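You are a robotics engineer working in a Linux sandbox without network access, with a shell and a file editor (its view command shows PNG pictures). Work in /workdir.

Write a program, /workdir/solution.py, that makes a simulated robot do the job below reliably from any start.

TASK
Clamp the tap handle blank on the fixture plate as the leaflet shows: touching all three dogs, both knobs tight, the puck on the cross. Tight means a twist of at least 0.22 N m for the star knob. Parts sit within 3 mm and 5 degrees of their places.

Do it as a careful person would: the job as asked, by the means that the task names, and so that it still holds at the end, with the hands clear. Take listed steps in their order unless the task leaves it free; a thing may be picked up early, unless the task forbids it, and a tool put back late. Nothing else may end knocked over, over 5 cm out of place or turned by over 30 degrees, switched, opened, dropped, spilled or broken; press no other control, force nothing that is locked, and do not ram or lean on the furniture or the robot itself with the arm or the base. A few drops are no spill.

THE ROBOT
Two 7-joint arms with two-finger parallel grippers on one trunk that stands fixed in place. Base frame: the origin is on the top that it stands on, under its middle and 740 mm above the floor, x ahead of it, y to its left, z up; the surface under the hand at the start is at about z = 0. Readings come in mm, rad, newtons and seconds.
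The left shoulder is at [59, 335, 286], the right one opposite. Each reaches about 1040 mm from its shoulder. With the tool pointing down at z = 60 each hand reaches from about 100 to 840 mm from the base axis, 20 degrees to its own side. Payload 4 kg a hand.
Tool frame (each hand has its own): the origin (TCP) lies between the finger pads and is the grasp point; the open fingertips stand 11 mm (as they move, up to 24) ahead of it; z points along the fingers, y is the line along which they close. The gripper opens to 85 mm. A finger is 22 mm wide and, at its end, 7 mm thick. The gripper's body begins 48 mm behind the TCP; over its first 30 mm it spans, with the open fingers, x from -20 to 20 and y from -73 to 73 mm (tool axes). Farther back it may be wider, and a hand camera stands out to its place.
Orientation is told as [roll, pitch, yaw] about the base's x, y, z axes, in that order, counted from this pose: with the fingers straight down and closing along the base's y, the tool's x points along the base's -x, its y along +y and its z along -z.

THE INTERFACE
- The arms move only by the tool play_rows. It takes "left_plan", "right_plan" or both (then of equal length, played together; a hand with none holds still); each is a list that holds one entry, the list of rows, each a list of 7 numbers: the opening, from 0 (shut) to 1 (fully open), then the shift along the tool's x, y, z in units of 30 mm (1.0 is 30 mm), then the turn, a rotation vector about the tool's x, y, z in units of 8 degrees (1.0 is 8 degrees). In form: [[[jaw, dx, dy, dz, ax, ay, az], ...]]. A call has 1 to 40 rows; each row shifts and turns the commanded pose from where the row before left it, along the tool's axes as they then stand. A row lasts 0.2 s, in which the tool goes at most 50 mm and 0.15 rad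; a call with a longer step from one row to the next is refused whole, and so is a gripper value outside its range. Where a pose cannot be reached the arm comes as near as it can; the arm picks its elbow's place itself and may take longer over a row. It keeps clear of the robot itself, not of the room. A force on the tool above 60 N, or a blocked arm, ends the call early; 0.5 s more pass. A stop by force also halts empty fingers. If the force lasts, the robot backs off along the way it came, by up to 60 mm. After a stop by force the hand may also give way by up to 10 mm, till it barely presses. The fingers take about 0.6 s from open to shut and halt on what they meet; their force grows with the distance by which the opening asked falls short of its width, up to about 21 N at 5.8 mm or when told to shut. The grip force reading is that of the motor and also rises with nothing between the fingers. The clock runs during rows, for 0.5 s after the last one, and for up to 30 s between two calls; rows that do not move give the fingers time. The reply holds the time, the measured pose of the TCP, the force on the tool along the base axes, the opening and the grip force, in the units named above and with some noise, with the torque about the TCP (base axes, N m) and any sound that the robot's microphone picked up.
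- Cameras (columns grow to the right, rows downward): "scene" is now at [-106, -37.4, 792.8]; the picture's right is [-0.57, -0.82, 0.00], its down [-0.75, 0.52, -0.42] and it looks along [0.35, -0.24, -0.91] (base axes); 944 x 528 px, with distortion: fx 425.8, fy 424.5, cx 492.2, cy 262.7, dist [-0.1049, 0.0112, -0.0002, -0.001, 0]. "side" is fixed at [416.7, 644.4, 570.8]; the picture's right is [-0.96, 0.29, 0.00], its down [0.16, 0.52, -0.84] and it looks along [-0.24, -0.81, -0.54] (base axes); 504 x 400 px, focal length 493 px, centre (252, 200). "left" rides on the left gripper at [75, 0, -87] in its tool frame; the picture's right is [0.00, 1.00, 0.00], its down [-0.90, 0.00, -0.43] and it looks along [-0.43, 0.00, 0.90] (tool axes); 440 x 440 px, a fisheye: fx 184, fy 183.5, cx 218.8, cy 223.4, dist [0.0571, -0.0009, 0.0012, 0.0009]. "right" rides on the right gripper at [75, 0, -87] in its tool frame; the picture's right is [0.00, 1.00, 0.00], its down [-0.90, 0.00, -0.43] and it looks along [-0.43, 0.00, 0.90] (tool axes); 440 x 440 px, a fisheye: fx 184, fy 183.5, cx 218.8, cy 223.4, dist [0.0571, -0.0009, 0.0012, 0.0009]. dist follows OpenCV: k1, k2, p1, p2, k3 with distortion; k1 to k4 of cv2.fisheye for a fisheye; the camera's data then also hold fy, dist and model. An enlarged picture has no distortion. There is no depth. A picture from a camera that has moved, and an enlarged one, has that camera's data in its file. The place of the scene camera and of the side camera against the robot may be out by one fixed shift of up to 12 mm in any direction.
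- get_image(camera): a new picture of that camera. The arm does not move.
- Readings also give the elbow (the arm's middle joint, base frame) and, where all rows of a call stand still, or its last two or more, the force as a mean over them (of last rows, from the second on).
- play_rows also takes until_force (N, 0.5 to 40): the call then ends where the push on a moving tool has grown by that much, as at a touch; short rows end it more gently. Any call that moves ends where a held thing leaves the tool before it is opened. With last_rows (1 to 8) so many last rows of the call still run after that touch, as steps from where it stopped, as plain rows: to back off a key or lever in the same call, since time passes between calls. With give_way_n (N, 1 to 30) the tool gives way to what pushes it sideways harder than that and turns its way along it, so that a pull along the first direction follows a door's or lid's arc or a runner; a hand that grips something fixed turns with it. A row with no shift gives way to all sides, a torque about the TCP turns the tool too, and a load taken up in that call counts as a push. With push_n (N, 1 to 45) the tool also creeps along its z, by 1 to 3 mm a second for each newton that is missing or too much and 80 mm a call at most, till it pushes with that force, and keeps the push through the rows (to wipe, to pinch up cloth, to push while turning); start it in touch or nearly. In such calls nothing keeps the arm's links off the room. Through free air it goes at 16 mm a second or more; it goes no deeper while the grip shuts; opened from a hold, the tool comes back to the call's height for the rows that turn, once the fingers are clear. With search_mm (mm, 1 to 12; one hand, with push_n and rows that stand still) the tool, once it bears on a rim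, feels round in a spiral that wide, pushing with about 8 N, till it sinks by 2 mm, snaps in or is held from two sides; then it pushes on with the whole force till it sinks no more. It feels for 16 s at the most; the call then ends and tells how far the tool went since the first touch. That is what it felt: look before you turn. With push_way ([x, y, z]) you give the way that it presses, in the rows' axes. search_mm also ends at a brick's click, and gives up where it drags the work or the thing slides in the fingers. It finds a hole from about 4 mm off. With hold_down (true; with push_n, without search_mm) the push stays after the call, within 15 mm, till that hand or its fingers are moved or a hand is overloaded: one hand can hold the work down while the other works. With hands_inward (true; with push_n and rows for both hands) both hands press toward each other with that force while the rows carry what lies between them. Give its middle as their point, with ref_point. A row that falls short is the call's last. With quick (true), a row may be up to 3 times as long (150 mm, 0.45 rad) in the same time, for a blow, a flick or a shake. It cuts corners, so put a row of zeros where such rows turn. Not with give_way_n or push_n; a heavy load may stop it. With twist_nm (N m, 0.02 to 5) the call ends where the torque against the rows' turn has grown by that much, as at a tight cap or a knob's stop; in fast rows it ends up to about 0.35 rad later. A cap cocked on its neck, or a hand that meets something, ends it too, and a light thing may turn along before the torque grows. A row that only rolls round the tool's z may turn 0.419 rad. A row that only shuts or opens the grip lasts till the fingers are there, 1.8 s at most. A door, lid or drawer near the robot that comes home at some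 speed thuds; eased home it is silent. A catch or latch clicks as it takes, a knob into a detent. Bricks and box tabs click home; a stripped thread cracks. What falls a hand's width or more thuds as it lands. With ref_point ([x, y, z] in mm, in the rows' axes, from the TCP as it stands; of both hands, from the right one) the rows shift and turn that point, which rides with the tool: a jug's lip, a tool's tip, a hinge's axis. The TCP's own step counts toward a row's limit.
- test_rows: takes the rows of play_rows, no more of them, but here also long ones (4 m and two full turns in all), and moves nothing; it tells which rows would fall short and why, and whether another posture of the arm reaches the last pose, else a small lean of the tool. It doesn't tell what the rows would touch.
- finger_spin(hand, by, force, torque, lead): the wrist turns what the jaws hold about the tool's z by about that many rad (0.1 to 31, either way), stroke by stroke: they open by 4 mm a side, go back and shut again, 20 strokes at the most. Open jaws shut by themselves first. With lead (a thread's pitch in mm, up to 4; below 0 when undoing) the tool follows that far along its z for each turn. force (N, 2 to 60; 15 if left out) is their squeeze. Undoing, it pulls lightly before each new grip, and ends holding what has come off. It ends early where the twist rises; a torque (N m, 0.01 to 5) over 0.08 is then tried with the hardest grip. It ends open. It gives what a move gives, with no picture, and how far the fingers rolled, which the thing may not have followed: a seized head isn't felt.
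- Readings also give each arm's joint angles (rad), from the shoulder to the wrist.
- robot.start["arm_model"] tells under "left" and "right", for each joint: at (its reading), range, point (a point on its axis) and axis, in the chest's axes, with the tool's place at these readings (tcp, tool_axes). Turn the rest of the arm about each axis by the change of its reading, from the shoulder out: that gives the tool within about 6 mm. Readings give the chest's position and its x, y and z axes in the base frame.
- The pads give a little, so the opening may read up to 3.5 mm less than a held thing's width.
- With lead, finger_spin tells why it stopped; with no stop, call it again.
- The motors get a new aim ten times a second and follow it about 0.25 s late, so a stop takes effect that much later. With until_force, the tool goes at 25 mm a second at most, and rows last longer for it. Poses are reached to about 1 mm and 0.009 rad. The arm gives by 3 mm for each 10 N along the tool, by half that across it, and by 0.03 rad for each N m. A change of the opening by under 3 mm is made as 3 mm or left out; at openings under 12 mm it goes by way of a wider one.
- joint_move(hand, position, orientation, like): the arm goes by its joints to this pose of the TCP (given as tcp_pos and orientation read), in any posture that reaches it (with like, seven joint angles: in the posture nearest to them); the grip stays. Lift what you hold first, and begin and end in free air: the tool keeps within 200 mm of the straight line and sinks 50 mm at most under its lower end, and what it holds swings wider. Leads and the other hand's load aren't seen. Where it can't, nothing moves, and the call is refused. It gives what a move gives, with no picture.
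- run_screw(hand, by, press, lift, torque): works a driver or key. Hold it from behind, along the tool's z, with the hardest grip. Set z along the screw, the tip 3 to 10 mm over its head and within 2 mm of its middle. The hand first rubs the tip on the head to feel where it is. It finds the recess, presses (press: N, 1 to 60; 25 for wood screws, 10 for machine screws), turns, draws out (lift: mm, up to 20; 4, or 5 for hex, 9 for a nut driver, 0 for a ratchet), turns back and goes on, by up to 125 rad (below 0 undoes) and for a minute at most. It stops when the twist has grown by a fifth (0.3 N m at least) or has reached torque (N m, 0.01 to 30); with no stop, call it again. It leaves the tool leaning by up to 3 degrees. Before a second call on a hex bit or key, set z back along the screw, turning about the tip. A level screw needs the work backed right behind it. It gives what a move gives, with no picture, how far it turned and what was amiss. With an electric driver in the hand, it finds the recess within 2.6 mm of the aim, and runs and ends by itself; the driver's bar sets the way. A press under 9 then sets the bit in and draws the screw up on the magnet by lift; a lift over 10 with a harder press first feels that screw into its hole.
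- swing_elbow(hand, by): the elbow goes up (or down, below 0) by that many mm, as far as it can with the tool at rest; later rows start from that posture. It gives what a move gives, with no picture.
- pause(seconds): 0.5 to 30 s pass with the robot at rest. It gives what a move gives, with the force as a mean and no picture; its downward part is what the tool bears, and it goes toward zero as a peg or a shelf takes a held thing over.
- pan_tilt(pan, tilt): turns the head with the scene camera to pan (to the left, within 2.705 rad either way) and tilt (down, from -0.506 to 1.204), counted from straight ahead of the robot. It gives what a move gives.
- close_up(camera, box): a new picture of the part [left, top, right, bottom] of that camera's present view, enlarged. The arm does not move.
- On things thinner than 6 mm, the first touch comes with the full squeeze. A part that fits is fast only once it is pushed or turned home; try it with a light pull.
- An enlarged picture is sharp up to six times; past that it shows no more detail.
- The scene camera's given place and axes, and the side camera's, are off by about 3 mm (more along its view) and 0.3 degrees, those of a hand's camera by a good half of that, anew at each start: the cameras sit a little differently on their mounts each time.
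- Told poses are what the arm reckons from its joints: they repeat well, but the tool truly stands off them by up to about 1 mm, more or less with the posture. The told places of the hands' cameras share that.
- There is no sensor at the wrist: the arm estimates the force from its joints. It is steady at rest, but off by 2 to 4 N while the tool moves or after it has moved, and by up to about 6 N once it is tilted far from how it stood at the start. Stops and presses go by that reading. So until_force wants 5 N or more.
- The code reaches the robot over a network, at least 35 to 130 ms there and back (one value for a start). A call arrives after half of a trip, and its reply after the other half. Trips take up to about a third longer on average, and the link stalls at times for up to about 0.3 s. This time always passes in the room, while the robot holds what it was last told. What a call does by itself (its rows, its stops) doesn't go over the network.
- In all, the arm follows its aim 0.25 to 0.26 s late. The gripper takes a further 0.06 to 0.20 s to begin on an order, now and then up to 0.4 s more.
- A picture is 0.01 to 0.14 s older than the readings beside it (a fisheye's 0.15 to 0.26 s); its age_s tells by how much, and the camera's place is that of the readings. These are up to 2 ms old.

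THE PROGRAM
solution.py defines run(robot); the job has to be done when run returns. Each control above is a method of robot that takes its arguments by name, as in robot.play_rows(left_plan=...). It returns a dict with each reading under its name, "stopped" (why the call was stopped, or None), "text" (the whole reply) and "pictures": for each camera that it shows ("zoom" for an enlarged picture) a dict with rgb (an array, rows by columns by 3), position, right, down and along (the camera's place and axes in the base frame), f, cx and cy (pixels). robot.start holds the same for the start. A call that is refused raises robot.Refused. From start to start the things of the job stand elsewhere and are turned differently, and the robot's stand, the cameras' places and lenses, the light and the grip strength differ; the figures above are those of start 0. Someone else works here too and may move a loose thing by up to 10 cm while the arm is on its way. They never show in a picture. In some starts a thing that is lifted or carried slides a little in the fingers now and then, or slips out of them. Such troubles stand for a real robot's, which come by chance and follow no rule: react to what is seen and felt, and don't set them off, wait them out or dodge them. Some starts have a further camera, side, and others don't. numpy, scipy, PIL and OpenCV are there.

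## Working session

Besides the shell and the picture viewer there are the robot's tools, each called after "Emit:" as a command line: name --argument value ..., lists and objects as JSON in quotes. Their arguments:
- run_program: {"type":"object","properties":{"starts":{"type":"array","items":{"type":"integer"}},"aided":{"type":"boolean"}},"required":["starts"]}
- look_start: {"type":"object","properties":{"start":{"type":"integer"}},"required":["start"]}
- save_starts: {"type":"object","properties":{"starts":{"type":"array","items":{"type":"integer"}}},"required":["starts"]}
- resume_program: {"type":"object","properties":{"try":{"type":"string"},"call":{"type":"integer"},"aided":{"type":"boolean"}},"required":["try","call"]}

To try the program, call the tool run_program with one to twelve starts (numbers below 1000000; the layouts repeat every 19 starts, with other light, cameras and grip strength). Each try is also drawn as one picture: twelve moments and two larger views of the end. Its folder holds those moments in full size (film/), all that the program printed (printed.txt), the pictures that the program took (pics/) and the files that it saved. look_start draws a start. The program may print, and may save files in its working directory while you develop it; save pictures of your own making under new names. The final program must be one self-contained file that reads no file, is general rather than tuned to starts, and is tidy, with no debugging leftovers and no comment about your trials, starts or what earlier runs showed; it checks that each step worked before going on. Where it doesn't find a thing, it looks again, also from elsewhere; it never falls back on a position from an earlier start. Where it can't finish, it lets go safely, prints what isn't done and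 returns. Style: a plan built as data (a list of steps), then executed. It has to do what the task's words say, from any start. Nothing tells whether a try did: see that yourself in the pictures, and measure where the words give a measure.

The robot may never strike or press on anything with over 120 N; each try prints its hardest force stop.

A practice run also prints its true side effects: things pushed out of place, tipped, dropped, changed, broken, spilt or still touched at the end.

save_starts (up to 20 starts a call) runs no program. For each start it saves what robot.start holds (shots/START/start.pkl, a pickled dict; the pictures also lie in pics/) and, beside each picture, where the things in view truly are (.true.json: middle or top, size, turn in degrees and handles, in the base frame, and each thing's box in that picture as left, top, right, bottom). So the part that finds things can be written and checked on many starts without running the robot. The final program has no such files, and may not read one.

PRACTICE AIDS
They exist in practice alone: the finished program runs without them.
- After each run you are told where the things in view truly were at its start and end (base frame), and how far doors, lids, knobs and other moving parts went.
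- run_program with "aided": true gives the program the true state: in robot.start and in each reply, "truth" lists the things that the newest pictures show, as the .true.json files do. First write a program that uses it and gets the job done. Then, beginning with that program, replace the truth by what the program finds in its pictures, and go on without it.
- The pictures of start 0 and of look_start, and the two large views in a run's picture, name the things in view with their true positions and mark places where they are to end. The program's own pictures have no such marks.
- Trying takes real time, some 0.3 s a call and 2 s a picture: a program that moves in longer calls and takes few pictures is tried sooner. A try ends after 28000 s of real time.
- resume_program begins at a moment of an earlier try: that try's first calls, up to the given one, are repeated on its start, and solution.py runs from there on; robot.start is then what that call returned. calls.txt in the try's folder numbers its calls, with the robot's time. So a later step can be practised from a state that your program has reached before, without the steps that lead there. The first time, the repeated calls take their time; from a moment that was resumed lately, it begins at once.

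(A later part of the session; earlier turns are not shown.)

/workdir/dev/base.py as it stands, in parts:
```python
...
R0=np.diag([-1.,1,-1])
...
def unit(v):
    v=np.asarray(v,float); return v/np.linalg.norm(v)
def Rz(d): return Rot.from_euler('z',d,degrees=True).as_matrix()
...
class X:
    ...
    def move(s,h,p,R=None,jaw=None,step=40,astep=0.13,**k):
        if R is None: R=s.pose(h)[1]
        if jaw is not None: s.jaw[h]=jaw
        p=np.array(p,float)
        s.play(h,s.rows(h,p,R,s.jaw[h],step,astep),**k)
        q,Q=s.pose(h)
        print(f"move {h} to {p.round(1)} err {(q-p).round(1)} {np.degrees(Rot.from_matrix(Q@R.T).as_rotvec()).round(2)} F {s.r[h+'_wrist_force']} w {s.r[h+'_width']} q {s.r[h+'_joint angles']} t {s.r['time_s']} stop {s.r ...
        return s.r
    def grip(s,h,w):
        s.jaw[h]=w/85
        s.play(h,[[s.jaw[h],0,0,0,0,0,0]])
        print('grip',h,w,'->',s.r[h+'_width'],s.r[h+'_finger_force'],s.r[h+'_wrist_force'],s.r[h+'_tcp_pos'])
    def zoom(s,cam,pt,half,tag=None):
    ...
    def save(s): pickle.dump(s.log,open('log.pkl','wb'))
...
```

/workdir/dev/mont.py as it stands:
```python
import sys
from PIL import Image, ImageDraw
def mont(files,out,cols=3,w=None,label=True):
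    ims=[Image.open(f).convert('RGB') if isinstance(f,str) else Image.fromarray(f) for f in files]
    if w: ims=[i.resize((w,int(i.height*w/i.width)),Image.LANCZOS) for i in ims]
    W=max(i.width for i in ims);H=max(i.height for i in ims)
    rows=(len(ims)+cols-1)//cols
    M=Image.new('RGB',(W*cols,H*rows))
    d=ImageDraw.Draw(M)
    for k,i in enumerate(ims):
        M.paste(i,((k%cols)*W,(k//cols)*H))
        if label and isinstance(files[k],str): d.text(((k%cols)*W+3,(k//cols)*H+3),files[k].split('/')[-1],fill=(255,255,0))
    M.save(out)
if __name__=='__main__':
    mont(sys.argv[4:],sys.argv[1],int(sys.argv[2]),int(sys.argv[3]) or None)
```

Emit:
run_program --starts '[0]'

```text
start 0: the program ran to its end; ended at 9 s after 21 calls; force stops 0; side effects: none; picture: runs/004_start0/film.png
truly, at the start (base frame, mm): fixture plate middle [247.0, -143.0, 35.0], turned 168.0 degrees; brass stop dog middle [181.0, 112.0, 30.0], turned 21.0 degrees; brass stop dog middle [401.0, 197.0, 30.0], turned 150.0 degrees; brass stop dog middle [271.0, 208.0, 18.0], turned -171.0 degrees; fiberboard spoil strip middle [300.0, -611.0, 26.0], turned -1.0 degrees; walnut tap handle blank middle [302.0, -524.0, 34.0], turned -1.0 degrees; touch-off puck middle [271.0, 13.0, 20.0], turned -90.0 degrees; heel post middle [177.0, 6.0, 35.0], turned -9.0 degrees; clamp bar middle [244.0, -444.0, 28.0], turned -91.0 degrees; heel post middle [320.0, 164.0, 23.0], turned 40.0 degrees; clamp bar middle [364.0, -447.0, 28.0], turned -91.0 degrees; star knob middle [333.0, 109.0, 24.0], turned -9.0 degrees; star knob middle [329.0, 33.0, 24.0], turned -134.0 degrees; fixture leaflet middle [558.0, -214.0, 133.0], turned -91.0 degrees; pin board middle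 [290.0, 100.0, 14.0], turned -90.0 degrees; green t-shirt middle [548.0, 578.0, 48.0], its own corners (two of the hem, then the upper outer ends) [[642.0, 586.0, 7.0], [537.0, 559.0, 6.0], [628.0, 707.0, 16.0], [617.0, 518.0, 5.0]], the middle of its top edge [437.0, 610.0, 9.0], 12% lying open
truly, at the end (base frame, mm): fixture plate middle [247.0, -143.0, 35.0], turned 168.0 degrees; brass stop dog middle [181.0, 112.0, 30.0], turned 21.0 degrees; brass stop dog middle [401.0, 197.0, 30.0], turned 150.0 degrees; brass stop dog middle [271.0, 208.0, 18.0], turned -171.0 degrees; fiberboard spoil strip middle [300.0, -611.0, 26.0], turned -1.0 degrees; walnut tap handle blank middle [302.0, -524.0, 34.0], turned -1.0 degrees; touch-off puck middle [271.0, 13.0, 20.0], turned -90.0 degrees; heel post middle [177.0, 6.0, 35.0], turned -9.0 degrees; clamp bar middle [244.0, -444.0, 28.0], turned -91.0 degrees; heel post middle [320.0, 164.0, 23.0], turned 40.0 degrees; clamp bar middle [364.0, -447.0, 28.0], turned -91.0 degrees; star knob middle [333.0, 109.0, 24.0], turned -9.0 degrees; star knob middle [329.0, 33.0, 24.0], turned -134.0 degrees; pin board middle [290.0, 100.0, 14.0], turned -90.0 degrees; fixture leaflet middle [558.0, -214.0, 133.0], turned -91.0 degrees; green t-shirt middle [548.0, 578.0, 48.0], its own corners (two of the hem, then the upper outer ends) [[642.0, 586.0, 7.0], [537.0, 559.0, 6.0], [628.0, 707.0, 16.0], [617.0, 518.0, 5.0]], the middle of its top edge [437.0, 610.0, 9.0], 12% lying open
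t_joint angles', 'right_elbow', "left joints allow a turn about the tool's z of", 'chest position', 'chest axes', 'head pan, tilt', 'pictures']) None
time_s: 1.7
left_tcp_pos: [329.4, 129.5, 199.7]
left_orientation: [0.002, -0.002, 0.003]
left_wrist_force: [1.2, -0.2, 0.3]
left_ft_torque: [0.05, 0.05, 0.0]
left_width: 85.1
left_finger_force: 0.0
left_joint angles: [0.143, 0.255, -0.602, 1.997, 0.182, 0.939, 2.3]
left_elbow: [163.2, 322.1, 693.7]
right_tcp_pos: [434.6, -151.0, 296.4]
right_orientation: [0.0, 0.0, 0.0]
right_wrist_force: [0.1, 0.0, 0.0]
right_ft_torque: [0.0, 0.01, 0.0]
right_width: 85.1
right_finger_force: 0.1
right_joint angles: [-0.037, 0.34, -0.665, 1.559, 0.215, 1.316, 2.487]
right_elbow: [196.9, -342.0, 684.0]
left joints allow a turn about the tool's z of: [1.92, -5.76]
chest position: [0.1, 0.2, 285.8]
chest axes: [[1.0, 0.0, 0.0], [0.0, 1.0, 0.0], [0.0, 0.0, 1.0]]
head pan, tilt: [-0.606, 1.136]
1.4155175685882568 dict_keys(['stopped', 'text', 'taken', 'pictures'])
taken
{'position': array([254.2, 128.5, 287.4]), 'right': array([-0.002 ,  1.    ,  0.0013]), 'down': array([0.9019, 0.0013, 0.4318]), 'along': array([ 0.4318,  0.0021, -0.9019]), 'f': 184.0, 'cx': 218.8, 'cy': 223.4, 'fy': 183.5, 'dist': array([ 0.0571, -0.0009,  0.0012,  0.0009]), 'model': 'fisheye', 'age_s': 0.2}
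0.9683487415313721 {'stopped': None, 'text': 'left hand would fall short: row 2, 3 (row 2: joint 4 at its end (1 is at the shoulder); short by 140.0 mm and 0.0 rad; no clear posture reaches the last pose from here)', 'left hand would fall short': 'row 2, 3 (row 2: joint 4 at its end (1 is at the shoulder); short by 140.0 mm and 0.0 rad; no clear posture reaches the last pose from here)', 'pictures': {}}
move left to [345. 150. 110.] err [ 0.7 -0.2  0.4] [-0.11  0.   -0.17] F [1.7, -1.1, -1.3] w 85.1 q [0.168, 0.436, -0.51, 2.133, 0.347, 0.649, 2.229] t 3.3 stop None
4.53 times; it has an f, cx and cy of its own
{'position': array([270.5, 150.1, 198. ]), 'right': array([ 0.0053,  1.    , -0.0019]), 'down': array([ 0.9022, -0.0039,  0.4312]), 'along': array([ 0.4312, -0.004 , -0.9022]), 'f': 833.9, 'cx': 148.4, 'cy': 376.0, 'age_s': 0.221}
move left to [330. 330. 120.] err [ 0.4 -0.7 -0.3] [-0.11 -0.11 -0.17] F [-0.2, -0.3, -1.3] w 85.1 q [-0.45, 0.291, -0.538, 2.318, 0.267, 0.586, 2.852] t 6.3 stop None
move left to [330. 330.  60.] err [0.1 0.1 0.4] [0.17 0.29 0.29] F [0.1, 0.2, -0.9] w 85.1 q [-0.283, 0.461, -0.363, 2.389, 0.473, 0.36, 2.644] t 8.1 stop None
```

```bash
cd /workdir; head -c 900 runs/004_start0/printed.txt; ls runs/004_start0 runs/004_start0/pics | grep -v json | tr '\n' ' '; P=runs/004_start0/pics; python3 dev/mont.py pics/a.png 4 0 $(ls $P/*.png | grep -v 000_ | head -10);  python3 dev/mont.py pics/b.png 3 0 $(ls $P/*.png | grep -v 000_ | tail -6)
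```

```text
/workdir/runs/004_start0 True
move left to [330. 130. 200.] err [-0.6 -0.5 -0.3] [ 0.11 -0.11  0.17] F [1.2, -0.2, 0.3] w 85.1 q [0.143, 0.255, -0.602, 1.997, 0.182, 0.939, 2.3] t 1.7 stop None
1.995331048965454 dict_keys(['stopped', 'text', 'time_s', 'left_tcp_pos', 'left_orientation', 'left_wrist_force', 'left_ft_torque', 'left_width', 'left_finger_force', 'left_joint angles', 'left_elbow', 'right_tcp_pos', 'right_orientation', 'right_wrist_force', 'right_ft_torque', 'right_width', 'right_finger_force', 'right_joint angles', 'right_elbow', "left joints allow a turn about the tool's z of", 'chest position', 'chest axes', 'head pan, tilt', 'pictures']) None
time_s: 1.7
left_tcp_pos: [329.4, 129.5, 199.7]
left_orientation: [0.002, -0.002, 0.003]
left_wrist_force: [1.2, -0.2, 0.3]
left_ft_torque: [0.05, 0.05, 0.0]
left_width: 85.1
left_finger_force: 0.0
left_joint angles: [0.143, 0.255, -0runs/004_start0: calls.txt film film.png log.pkl pics printed.txt solution.py  runs/004_start0/pics: 000_left.png 000_right.png 000_scene.png 000_side.png 002_left.png 005_zoom.png 006_zoom.png 007_zoom.png 008_zoom.png 009_zoom.png 010_zoom.png 014_zoom.png 015_zoom.png 016_left.png 017_zoom.png 018_zoom.png 019_zoom.png 020_zoom.png 021_zoom.png 022_zoom.png 
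```

View /workdir/pics/a.png

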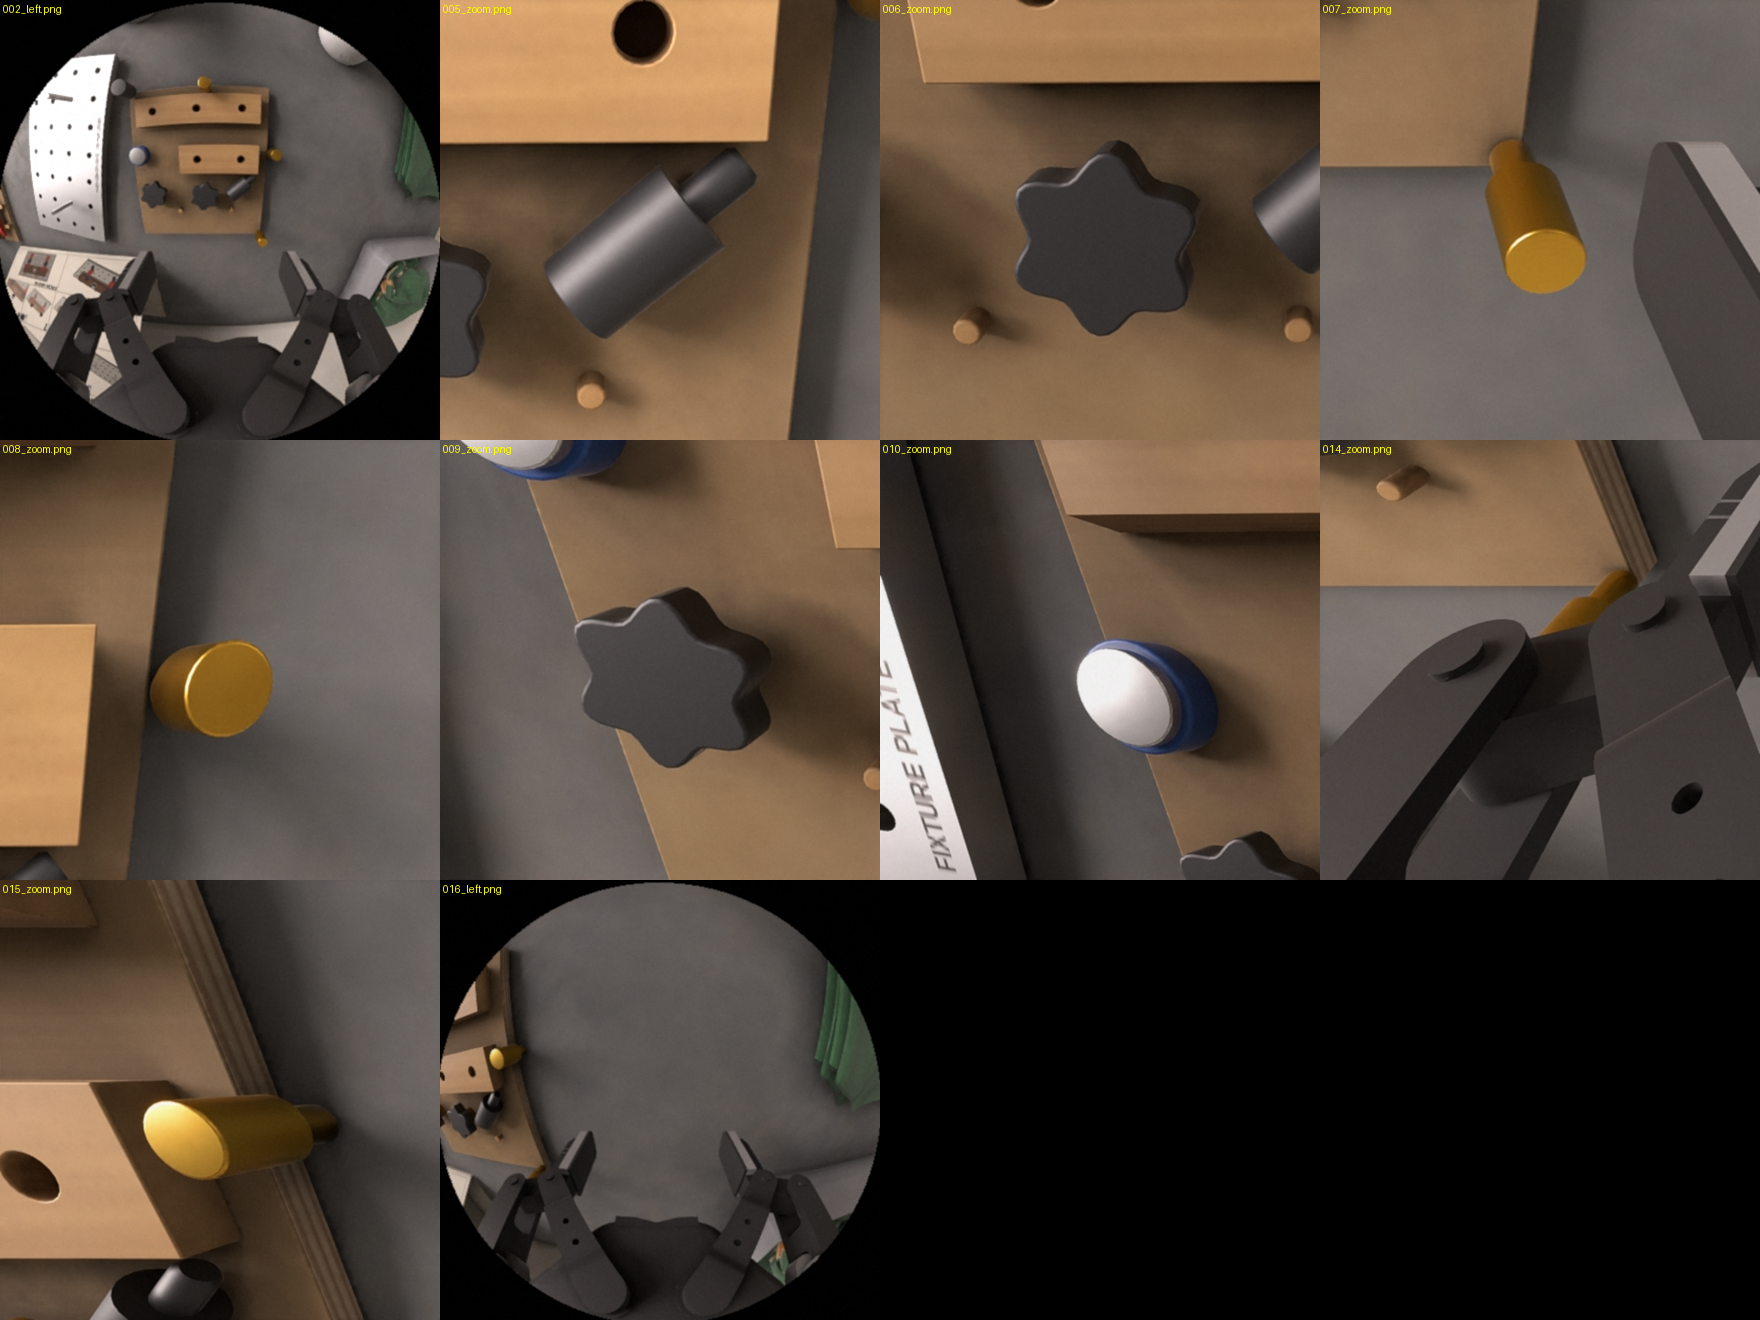

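View /workdir/pics/b.png

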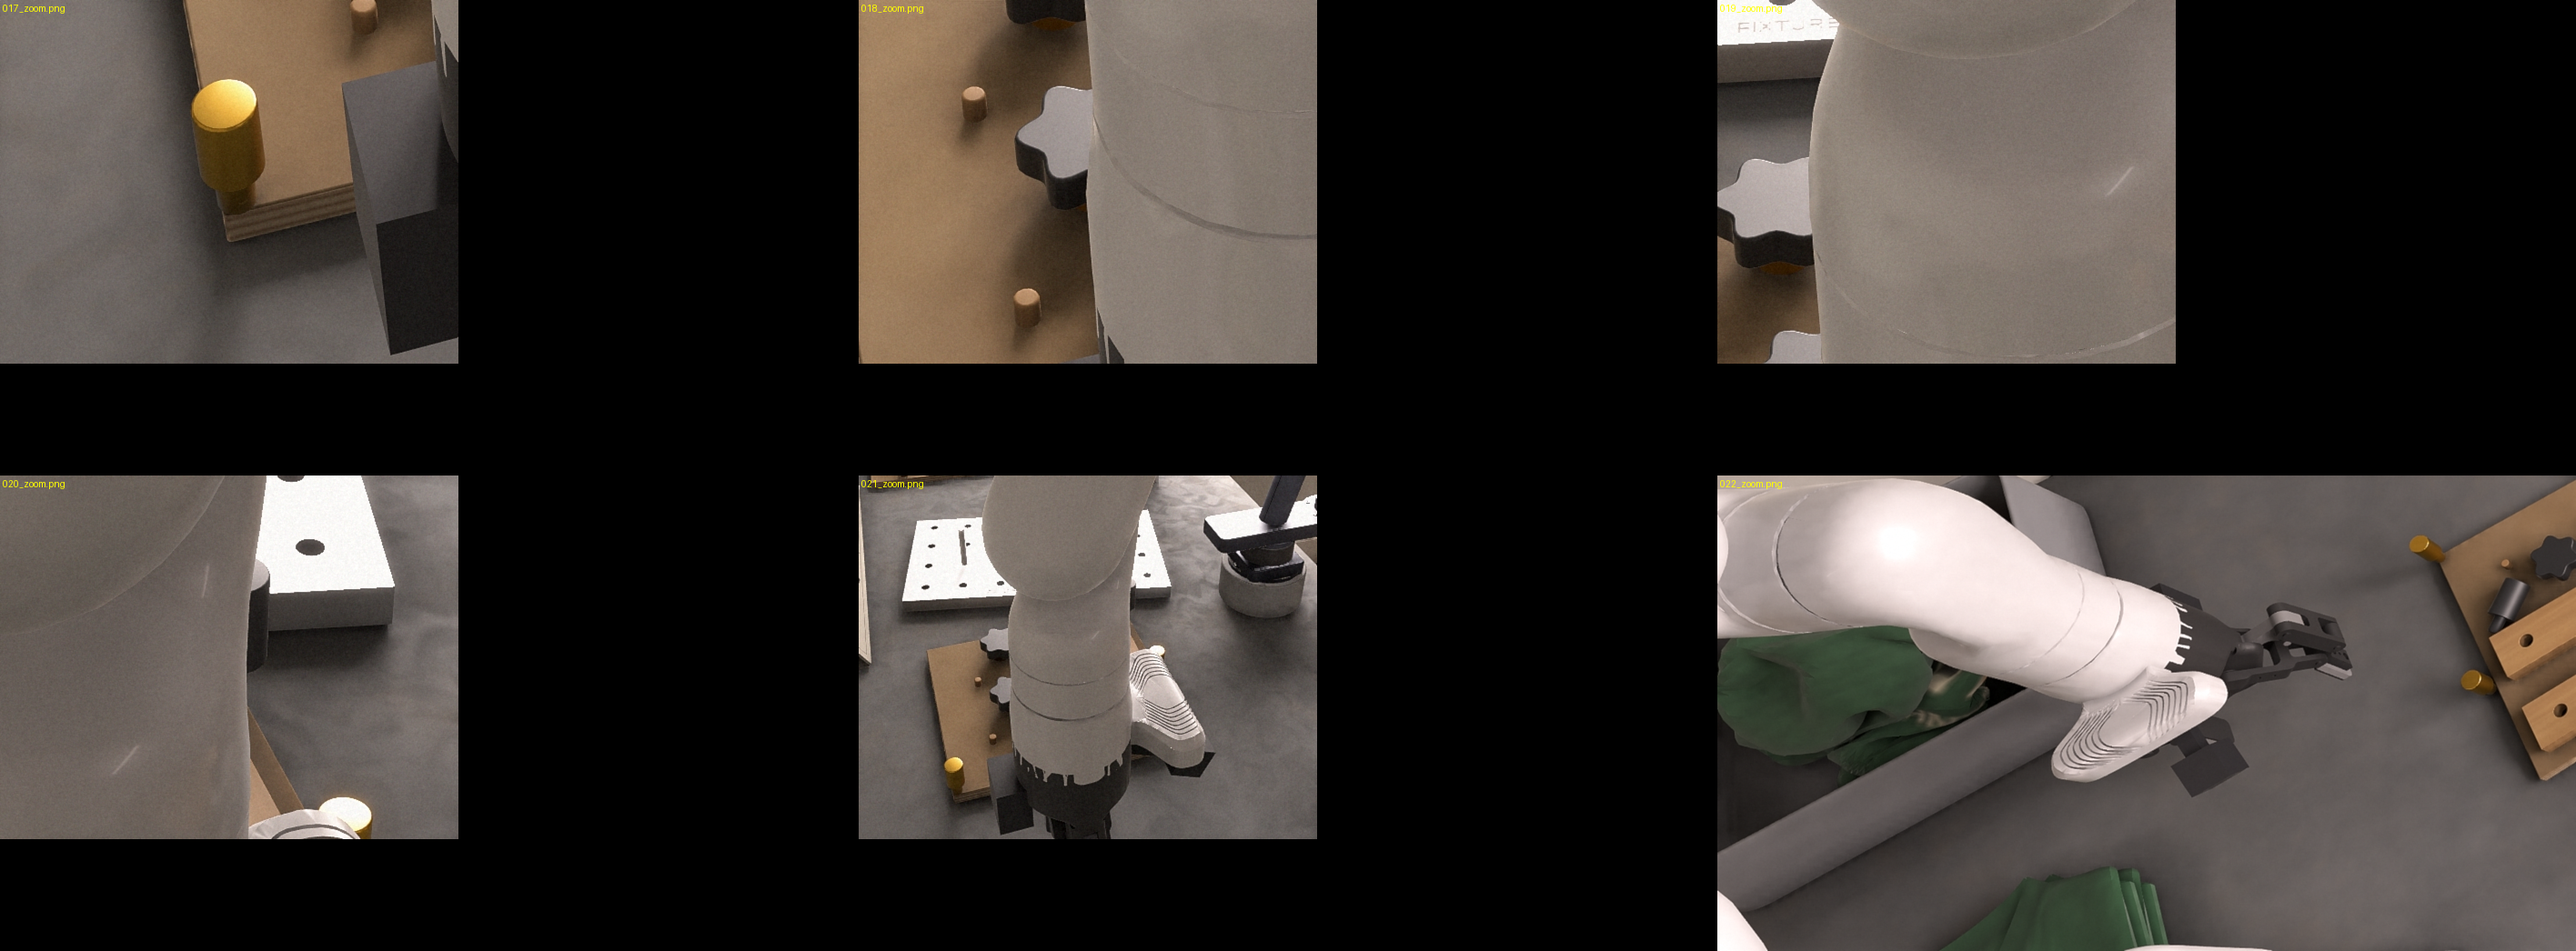

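```bash
cd /workdir; cat > dev/e2.py <<'E'
def run(robot):
    x=X(robot)
    cam=robot.start['pictures']['scene']['position']
    x.move('right',[380,-330,300],R0)
    P=np.array([250,-20,330.])
    v=unit(cam-P)
    z=unit(np.cross(v,[1,0,0])); z=z if z[1]<0 else -z
    def show(R,tag,half=130,off=-60):
        x.move('left',P,R)
        x.zoom('scene',P+R[:,2]*off,half,tag)
    Rside=np.column_stack([np.cross(v,z),v,z])
    Rfront=np.column_stack([v,np.cross(z,v),z])
    x.move('left',[300,100,330],R0)
    show(Rfront,'front85')
    for w in (50,22,0):
        x.grip('left',w); x.zoom('scene',P+z*-20,80,f'front{w}'); x.zoom('left',P+z*10,80,f'own{w}')
    show(Rside,'side0')
    x.save()
E
cat dev/base.py dev/e2.py > solution.py
```

```text
(no output)
```

Emit:
run_program --starts '[2]'

```text
start 2: the program ran to its end; ended at 20 s after 15 calls; force stops 0; side effects: none; picture: runs/005_start2/film.png
truly, at the start (base frame, mm): fixture plate middle [220.0, -100.0, 35.0], turned -90.0 degrees; brass stop dog middle [284.0, 282.0, 30.0], turned 72.0 degrees; brass stop dog middle [279.0, 244.0, 30.0], turned 173.0 degrees; brass stop dog middle [269.0, 103.0, 30.0], turned -154.0 degrees; fiberboard spoil strip middle [315.0, -543.0, 26.0], turned -2.0 degrees; walnut tap handle blank middle [317.0, -456.0, 34.0], turned -2.0 degrees; touch-off puck middle [322.0, 105.0, 20.0], turned -11.0 degrees; heel post middle [90.0, 264.0, 11.0], turned -93.0 degrees; clamp bar middle [259.0, -376.0, 28.0], turned -92.0 degrees; heel post middle [271.0, 145.0, 35.0], turned -169.0 degrees; clamp bar middle [379.0, -380.0, 28.0], turned -92.0 degrees; star knob middle [364.0, 263.0, 24.0], turned -146.0 degrees; star knob middle [218.0, 136.0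, 24.0], turned 83.0 degrees; fixture leaflet middle [497.0, -72.0, 133.0], turned -86.0 degrees; green t-shirt middle [498.0, 678.0, 48.0], its own corners (two of the hem, then the upper outer ends) [[592.0, 686.0, 7.0], [487.0, 658.0, 6.0], [579.0, 807.0, 16.0], [567.0, 618.0, 5.0]], the middle of its top edge [388.0, 710.0, 9.0], 12% lying open; shirt tub middle [490.0, 700.0, 43.0], turned -90.0 degrees
truly, at the end (base frame, mm): fixture plate middle [220.0, -100.0, 35.0], turned -90.0 degrees; brass stop dog middle [284.0, 282.0, 30.0], turned 72.0 degrees; brass stop dog middle [279.0, 244.0, 30.0], turned 173.0 degrees; brass stop dog middle [269.0, 103.0, 30.0], turned -154.0 degrees; fiberboard spoil strip middle [315.0, -543.0, 26.0], turned -2.0 degrees; walnut tap handle blank middle [317.0, -456.0, 34.0], turned -2.0 degrees; touch-off puck middle [322.0, 105.0, 20.0], turned -11.0 degrees; heel post middle [90.0, 264.0, 11.0], turned -93.0 degrees; clamp bar middle [259.0, -376.0, 28.0], turned -92.0 degrees; heel post middle [271.0, 145.0, 35.0], turned -169.0 degrees; clamp bar middle [379.0, -380.0, 28.0], turned -92.0 degrees; star knob middle [364.0, 263.0, 24.0], turned -146.0 degrees; star knob middle [218.0, 136.0, 24.0], turned 83.0 degrees; stock board middle [317.0, -458.0, 11.0], turned -92.0 degrees; fixture leaflet middle [497.0, -72.0, 133.0], turned -86.0 degrees; pin board middle [250.0, 200.0, 14.0], turned -93.0 degrees
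move right to [ 380. -330.  300.] err [ 0.   0.3 -0.2] [-0.11 -0.11 -0.  ] F [-1.4, 0.6, -0.3] w 85.1 q [-0.778, 0.101, -0.843, 1.815, 0.08, 1.258, 3.056] t 3.1 stop None
move left to [300. 100. 330.] err [-0.9 -0.1  0.2] [ 0.11 -0.17  0.  ] F [0.5, -1.5, -0.5] w 85.1 q [1.861, 0.742, 2.033, 1.752, -0.66, 1.731, -2.962] t 5.8 stop None
move left to [250. -20. 330.] err [ 7.6 17.4 -0.3] [11.94 -6.21 -5.94] F [1.2, -1.0, -0.9] w 85.1 q [0.974, 0.468, 1.131, 2.529, -1.463, 1.845, -2.721] t 9.0 stop None
grip left 50 -> 50.3 0.1 [1.1, -0.9, -0.9] [257.4, -2.7, 329.6]
grip left 22 -> 22.6 0.1 [1.1, -0.9, -0.9] [257.4, -2.7, 329.5]
grip left 0 -> 0.0 19.4 [1.1, -0.9, -0.9] [257.4, -2.7, 329.5]
move left to [250. -20. 330.] err [5.5 7.  1. ] [  1.95 -40.79  -5.97] F [0.0, 2.1, -1.7] w 0.0 q [-0.686, 1.241, -1.562, 2.531, -2.391, 0.264, -2.752] t 20.0 stop None
```

```bash
cd /workdir; P=runs/005_start2/pics; python3 dev/mont.py pics/a.png 2 800 $(ls $P/*.png | grep -v 000_ | sed -n '1p;4p;6p;8p'); python3 - <<'E'
import pickle
for i in range(19):
    s=pickle.load(open(f'/workdir/shots/{i}/start.pkl','rb'))
    print(i,s['left_joint angles'],s['right_joint angles'],s['chest position'], s['arm_model']['left']['point'][0],s['arm_model']['right']['point'][0])
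E
```

```text
0 [-0.129, 0.405, -0.496, 1.574, 0.202, 1.215, 2.735] [-0.037, 0.34, -0.665, 1.559, 0.215, 1.316, 2.487] [0.1, 0.2, 285.8] [60.0, 330.0, -128.3] [60.0, -330.0, -128.3]
1 [0.62, 0.541, 1.253, 1.674, -0.531, 1.318, -2.412] [0.768, 0.36, -0.052, 1.407, 0.021, 1.375, 2.321] [0.1, -0.0, 286.0] [60.0, 330.0, -128.3] [60.0, -330.0, -128.3]
2 [0.644, 0.421, 1.159, 1.581, -0.389, 1.396, -2.592] [0.565, 0.271, -0.213, 1.487, 0.061, 1.389, 2.36] [0.0, 0.1, 285.7] [60.0, 330.0, -128.3] [60.0, -330.0, -128.3]
3 [-0.726, 0.483, -1.548, 1.604, 0.485, 1.532, 2.302] [-0.279, 0.279, -0.85, 1.562, 0.209, 1.395, 2.553] [-0.0, -0.0, 285.9] [60.0, 330.0, -128.3] [60.0, -330.0, -128.3]
4 [-0.332, 0.414, -0.738, 1.578, 0.286, 1.262, 2.69] [-0.033, 0.349, -0.714, 1.429, 0.225, 1.449, 2.47] [0.0, 0.1, 285.7] [60.0, 330.0, -128.3] [60.0, -330.0, -128.3]
5 [-0.581, 0.325, -1.22, 1.557, 0.305, 1.475, 2.491] [-0.356, 0.536, -0.99, 1.456, 0.449, 1.388, 2.492] [-0.1, 0.1, 285.8] [60.0, 330.0, -128.3] [60.0, -330.0, -128.3]
6 [-0.421, 0.394, -0.836, 1.531, 0.297, 1.347, 2.698] [-0.003, 0.353, -0.658, 1.52, 0.218, 1.34, 2.468] [-0.0, -0.2, 285.9] [60.0, 330.0, -128.3] [60.0, -330.0, -128.3]
7 [-0.115, 0.328, -0.723, 1.602, 0.223, 1.295, 2.501] [-0.513, 0.529, -1.189, 1.396, 0.487, 1.534, 2.501] [-0.2, 0.2, 285.7] [60.0, 330.0, -128.3] [60.0, -330.0, -128.3]
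8 [-0.03, 0.22, 0.552, 1.613, -0.117, 1.342, -2.545] [0.888, 0.443, 0.028, 1.33, -0.012, 1.367, 2.281] [-0.0, 0.1, 285.8] [60.0, 330.0, -128.3] [60.0, -330.0, -128.3]
9 [0.049, 0.197, 0.52, 1.674, -0.103, 1.295, -2.646] [0.744, 0.365, -0.052, 1.552, 0.019, 1.223, 2.342] [0.2, -0.0, 285.7] [60.0, 330.0, -128.3] [60.0, -330.0, -128.3]
10 [-0.469, 0.344, -1.147, 1.534, 0.316, 1.464, 2.454] [0.113, 0.426, -0.562, 1.595, 0.239, 1.19, 2.417] [-0.1, -0.0, 285.9] [60.0, 330.0, -128.3] [60.0, -330.0, -128.3]
11 [-0.899, 0.538, -1.726, 1.698, 0.532, 1.539, 2.274] [0.129, 0.41, -0.576, 1.499, 0.229, 1.297, 2.414] [0.1, -0.1, 285.7] [60.0, 330.0, -128.3] [60.0, -330.0, -128.3]
12 [-0.206, 0.086, 0.403, 1.635, -0.033, 1.428, -2.529] [0.841, 0.387, 0.009, 1.293, -0.003, 1.461, 2.307] [0.0, 0.1, 285.6] [60.0, 330.0, -128.3] [60.0, -330.0, -128.3]
13 [-0.023, 0.312, -0.618, 1.552, 0.183, 1.335, 2.527] [-0.567, 0.628, -1.241, 1.604, 0.606, 1.351, 2.389] [0.0, 0.0, 285.6] [60.0, 330.0, -128.3] [60.0, -330.0, -128.3]
14 [0.639, 0.22, 1.176, 1.644, -0.206, 1.414, -2.58] [0.663, 0.298, -0.115, 1.477, 0.035, 1.368, 2.361] [0.0, 0.0, 285.6] [60.0, 330.0, -128.3] [60.0, -330.0, -128.3]
15 [-0.087, 0.372, -0.757, 1.559, 0.26, 1.316, 2.438] [-0.209, 0.283, -0.798, 1.508, 0.202, 1.436, 2.545] [0.2, -0.0, 285.9] [60.0, 330.0, -128.3] [60.0, -330.0, -128.3]
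16 [0.106, 0.367, -0.56, 1.471, 0.195, 1.36, 2.464] [-0.19, 0.29, -0.798, 1.482, 0.208, 1.457, 2.534] [-0.2, -0.0, 285.8] [60.0, 330.0, -128.3] [60.0, -330.0, -128.3]
17 [-0.918, 0.588, -1.571, 1.564, 0.59, 1.574, 2.487] [0.792, 0.38, -0.021, 1.468, 0.007, 1.292, 2.328] [-0.0, 0.1, 285.7] [60.0, 330.0, -128.3] [60.0, -330.0, -128.3]
18 [-0.96, 0.609, -1.656, 1.534, 0.609, 1.648, 2.482] [0.361, 0.48, -0.387, 1.407, 0.183, 1.29, 2.381] [-0.1, 0.0, 285.8] [60.0, 330.0, -128.3] [60.0, -330.0, -128.3]
```

View /workdir/runs/005_start2/film.png

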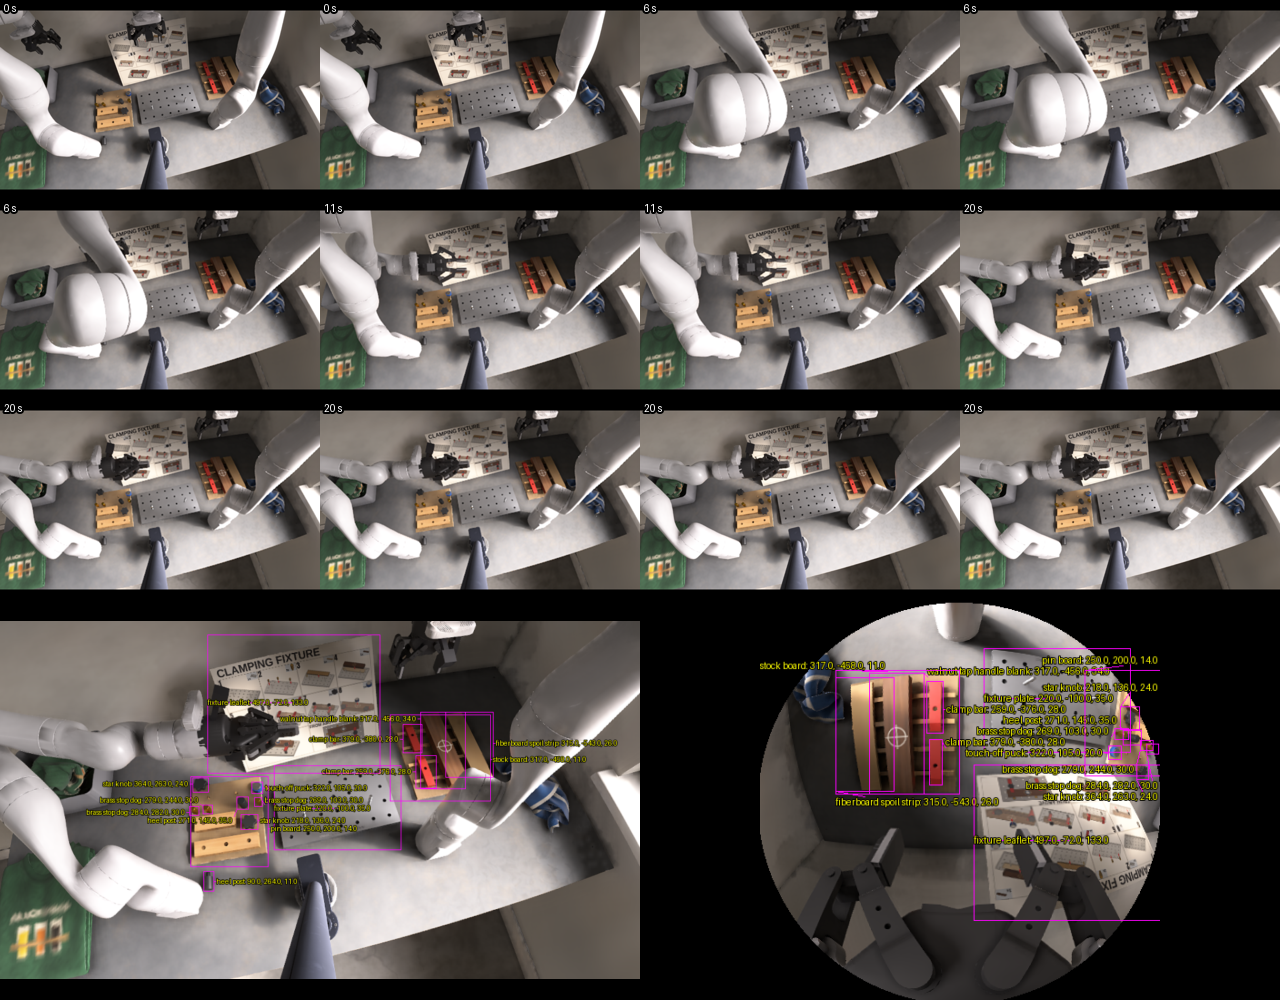

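View /workdir/pics/a.png

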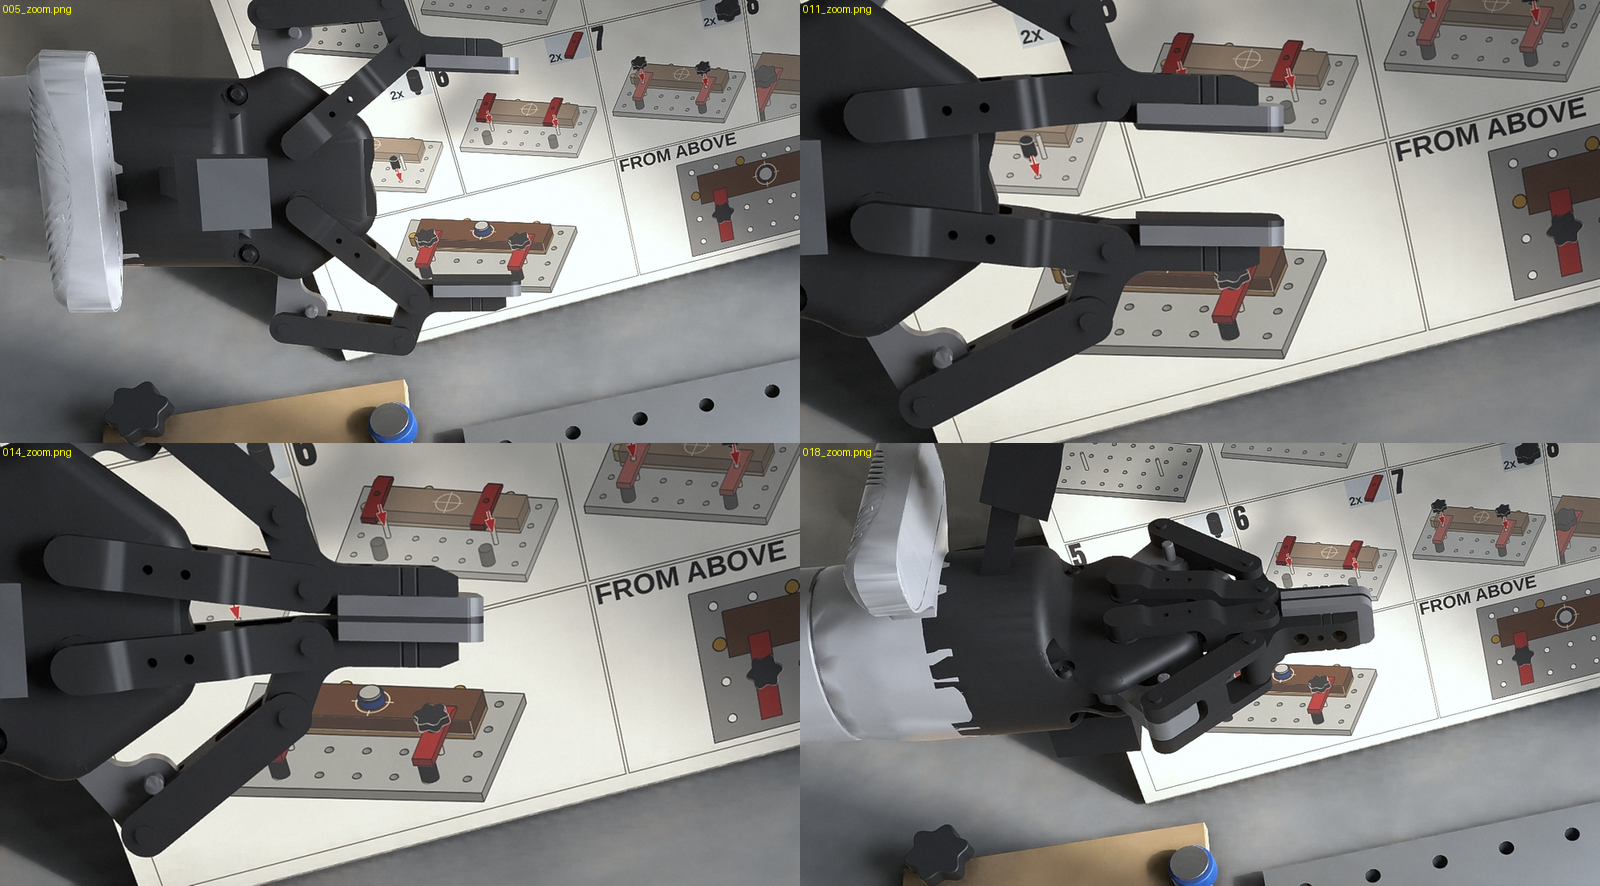

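```bash
cd /workdir; cat > dev/kin0.py <<'E'
import numpy as np
from scipy.spatial.transform import Rotation as Rot
def rot(axis, ang):
    ang=np.asarray(ang,float)
    x,y,z=axis
    K=np.array([[0,-z,y],[z,0,-x],[-y,x,0]])
    return np.eye(3)+np.sin(ang)[...,None,None]*K+(1-np.cos(ang))[...,None,None]*(K@K)
class Kin:
    def __init__(s,start,hand):
        m=start['arm_model'][hand]; s.chest=np.array(start['chest position'],float)
        s.at=np.array(m['at']); s.P=np.array(m['point'])+s.chest; s.A=np.array(m['axis']); s.A/=np.linalg.norm(s.A,axis=1)[:,None]
        s.tcp=np.array(m['tcp'])+s.chest; s.T=np.array(m['tool_axes']).T; s.rng=np.array(m['range'])
        p,R,P,A=s.fk(np.zeros(7)); s.sign=np.sign([A[i][2 if i%2==0 else 1] for i in range(7)]); s.T0=R
        s.zero=(p,R,P,A)
        s.S=np.array([P[0][0],P[0][1],P[1][2]]); s.l1=P[3][2]-P[1][2]; s.l2=P[5][2]-P[3][2]; s.l3=p[2]-P[5][2]
    def fk(s,q):
        q=np.asarray(q,float); R=np.broadcast_to(np.eye(3),q.shape[:-1]+(3,3)); t=np.zeros(q.shape[:-1]+(3,)); P=[];A=[]
        for i in range(7):
            P.append(R@s.P[i]+t); A.append(R@s.A[i])
            R=R@rot(s.A[i],q[...,i]-s.at[i]); t=P[-1]-R@s.P[i]
        return R@s.tcp+t,R@s.T,np.stack(P,-2),np.stack(A,-2)
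    def ik(s,p,R,swivels=np.radians(np.arange(-60,61,15))):
        W=p-R[:,2]*s.l3; d=np.linalg.norm(W-s.S); n=(W-s.S)/d; d=np.clip(d,200,s.l1+s.l2-2)
        a=(s.l1**2-s.l2**2+d*d)/(2*d); h=np.sqrt(s.l1**2-a*a)
        up=np.array([0,0,1.])-n*n[2]; up/=np.linalg.norm(up); side=np.cross(n,up)
        out=[]
        for sw in swivels:
            e=a*n+h*(np.cos(sw)*up+np.sin(sw)*side); z1=e/s.l1; z2=(n*d-e)/s.l2
            y=np.cross(z1,z2); q4=np.arctan2(np.linalg.norm(y),z1@z2); y/=np.linalg.norm(y)
            R3=np.column_stack([np.cross(y,z1),y,z1]); R4=R3@rot([0,1,0],q4); Rw=R4.T@R@s.T0.T
            for s2 in(1,-1):
                for s6 in(1,-1):
                    q=np.array([*zyz(R3,s2),q4,*zyz(Rw,s6)])*s.sign
                    out.append(q)
        q=np.array(out)
        for _ in range(6):
            pp,RR,P,A=s.fk(q)
            e=np.hstack([(p-pp)/300,Rot.from_matrix(R@RR.transpose(0,2,1)).as_rotvec()])
            J=np.concatenate([np.cross(A,pp[:,None]-P)/300,A],2)
            q=q+(J@np.linalg.solve(J.transpose(0,2,1)@J+1e-4*np.eye(6),e[...,None]))[...,0]
        q=(q+np.pi)%(2*np.pi)-np.pi
        ok=(np.linalg.norm(e,axis=1)<3e-3)&(s.margin(q)>0.03)
        return q[ok]
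    def margin(s,q): return np.minimum(q-s.rng[:,0],s.rng[:,1]-q).min(-1)
    def best(s,p,R,q0=None):
        q=s.ik(p,R)
        if not len(q): return None
        m=np.minimum(q-s.rng[:,0],s.rng[:,1]-q)
        E=s.fk(q)[2][:,3,2]
        c=(np.maximum(0,0.6-m)**2).sum(1)*10-E/100+(q[:,1]<0)*0.5+(q[:,5]<0)*0.3
        if q0 is not None: c+=0.15*np.abs(q-q0).sum(1)
        return q[np.argmin(c)]
def zyz(R,sg):
    return np.arctan2(sg*R[1,2],sg*R[0,2]),sg*np.arccos(np.clip(R[2,2],-1,1)),np.arctan2(sg*R[2,1],-sg*R[2,0])
E
python3 - <<'E'
import sys; sys.path.insert(0,'/workdir/dev')
from kin0 import *; from base import *
np.set_printoptions(precision=2,suppress=True,linewidth=150)
s=pickle.load(open('/workdir/shots/2/start.pkl','rb'))
for h in('left','right'):
    k=Kin(s,h); print(k.sign,k.S,k.l1,k.l2,k.l3); print(k.zero[0],k.zero[1],k.zero[2])
    for yaw in (0,90,180,-90):
        print(yaw,k.best(np.array([220,-100,40.]),Rz(yaw)@R0))
k=Kin(s,'left'); print(k.fk([1.861, 0.742, 2.033, 1.752, -0.66, 1.731, -2.962])[0], 'vs 299.1 99.9 330.2')
print(k.fk([-0.686, 1.241, -1.562, 2.531, -2.391, 0.264, -2.752])[0],'vs 255.5 -13 331')
E
```

```text
[-1.  1.  1.  1.  1.  1.  1.] [ 60.  330.1 285.7] 420.77714574245925 314.3967911501147 309.50022981533016
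[  59.81  328.72 1330.37] [[-1.  0.  0.]
 [-0. -1. -0.]
 [ 0. -0.  1.]] [[  60.    330.1   157.4 ]
 [  59.98  335.46  285.7 ]
 [  59.98  341.84  496.16]
 [  59.95  335.5   706.48]
 [  59.96  329.1   914.94]
 [  59.87  328.97 1020.87]
 [  59.87  328.77 1188.37]]
0 [ 1.21  0.71 -0.    1.8   0.    0.63  1.93]
90 [ 1.21  0.71 -0.    1.8   0.    0.63  0.36]
180 [ 1.21  0.71 -0.    1.8   0.    0.63 -1.21]
-90 [ 1.47  0.73  0.39  1.82 -0.42  0.67 -2.41]
[ 1.  1. -1.  1. -1.  1. -1.] [  60.  -329.9  285.7] 420.75786356757834 314.3435681884994 309.5008827943915
[  60.01 -328.51 1330.3 ] [[-1. -0. -0.]
 [ 0. -1. -0.]
 [-0. -0.  1.]] [[  60.   -329.9   157.4 ]
 [  60.04 -335.25  285.7 ]
 [  60.03 -341.66  496.11]
 [  60.02 -335.25  706.46]
 [  60.05 -328.89  914.87]
 [  59.97 -328.72 1020.8 ]
 [  60.01 -328.52 1188.3 ]]
0 [ 0.59  0.57 -0.49  2.38  0.81  0.36  1.35]
90 [ 0.96  0.5  -0.    2.39  0.    0.25 -2.53]
180 [ 0.59  0.57 -0.49  2.38  0.81  0.36 -1.79]
-90 [ 0.59  0.57 -0.49  2.38  0.81  0.36 -0.22]
[299.42  99.42 330.14] vs 299.1 99.9 330.2
[255.34 -12.49 330.86] vs 255.5 -13 331
```

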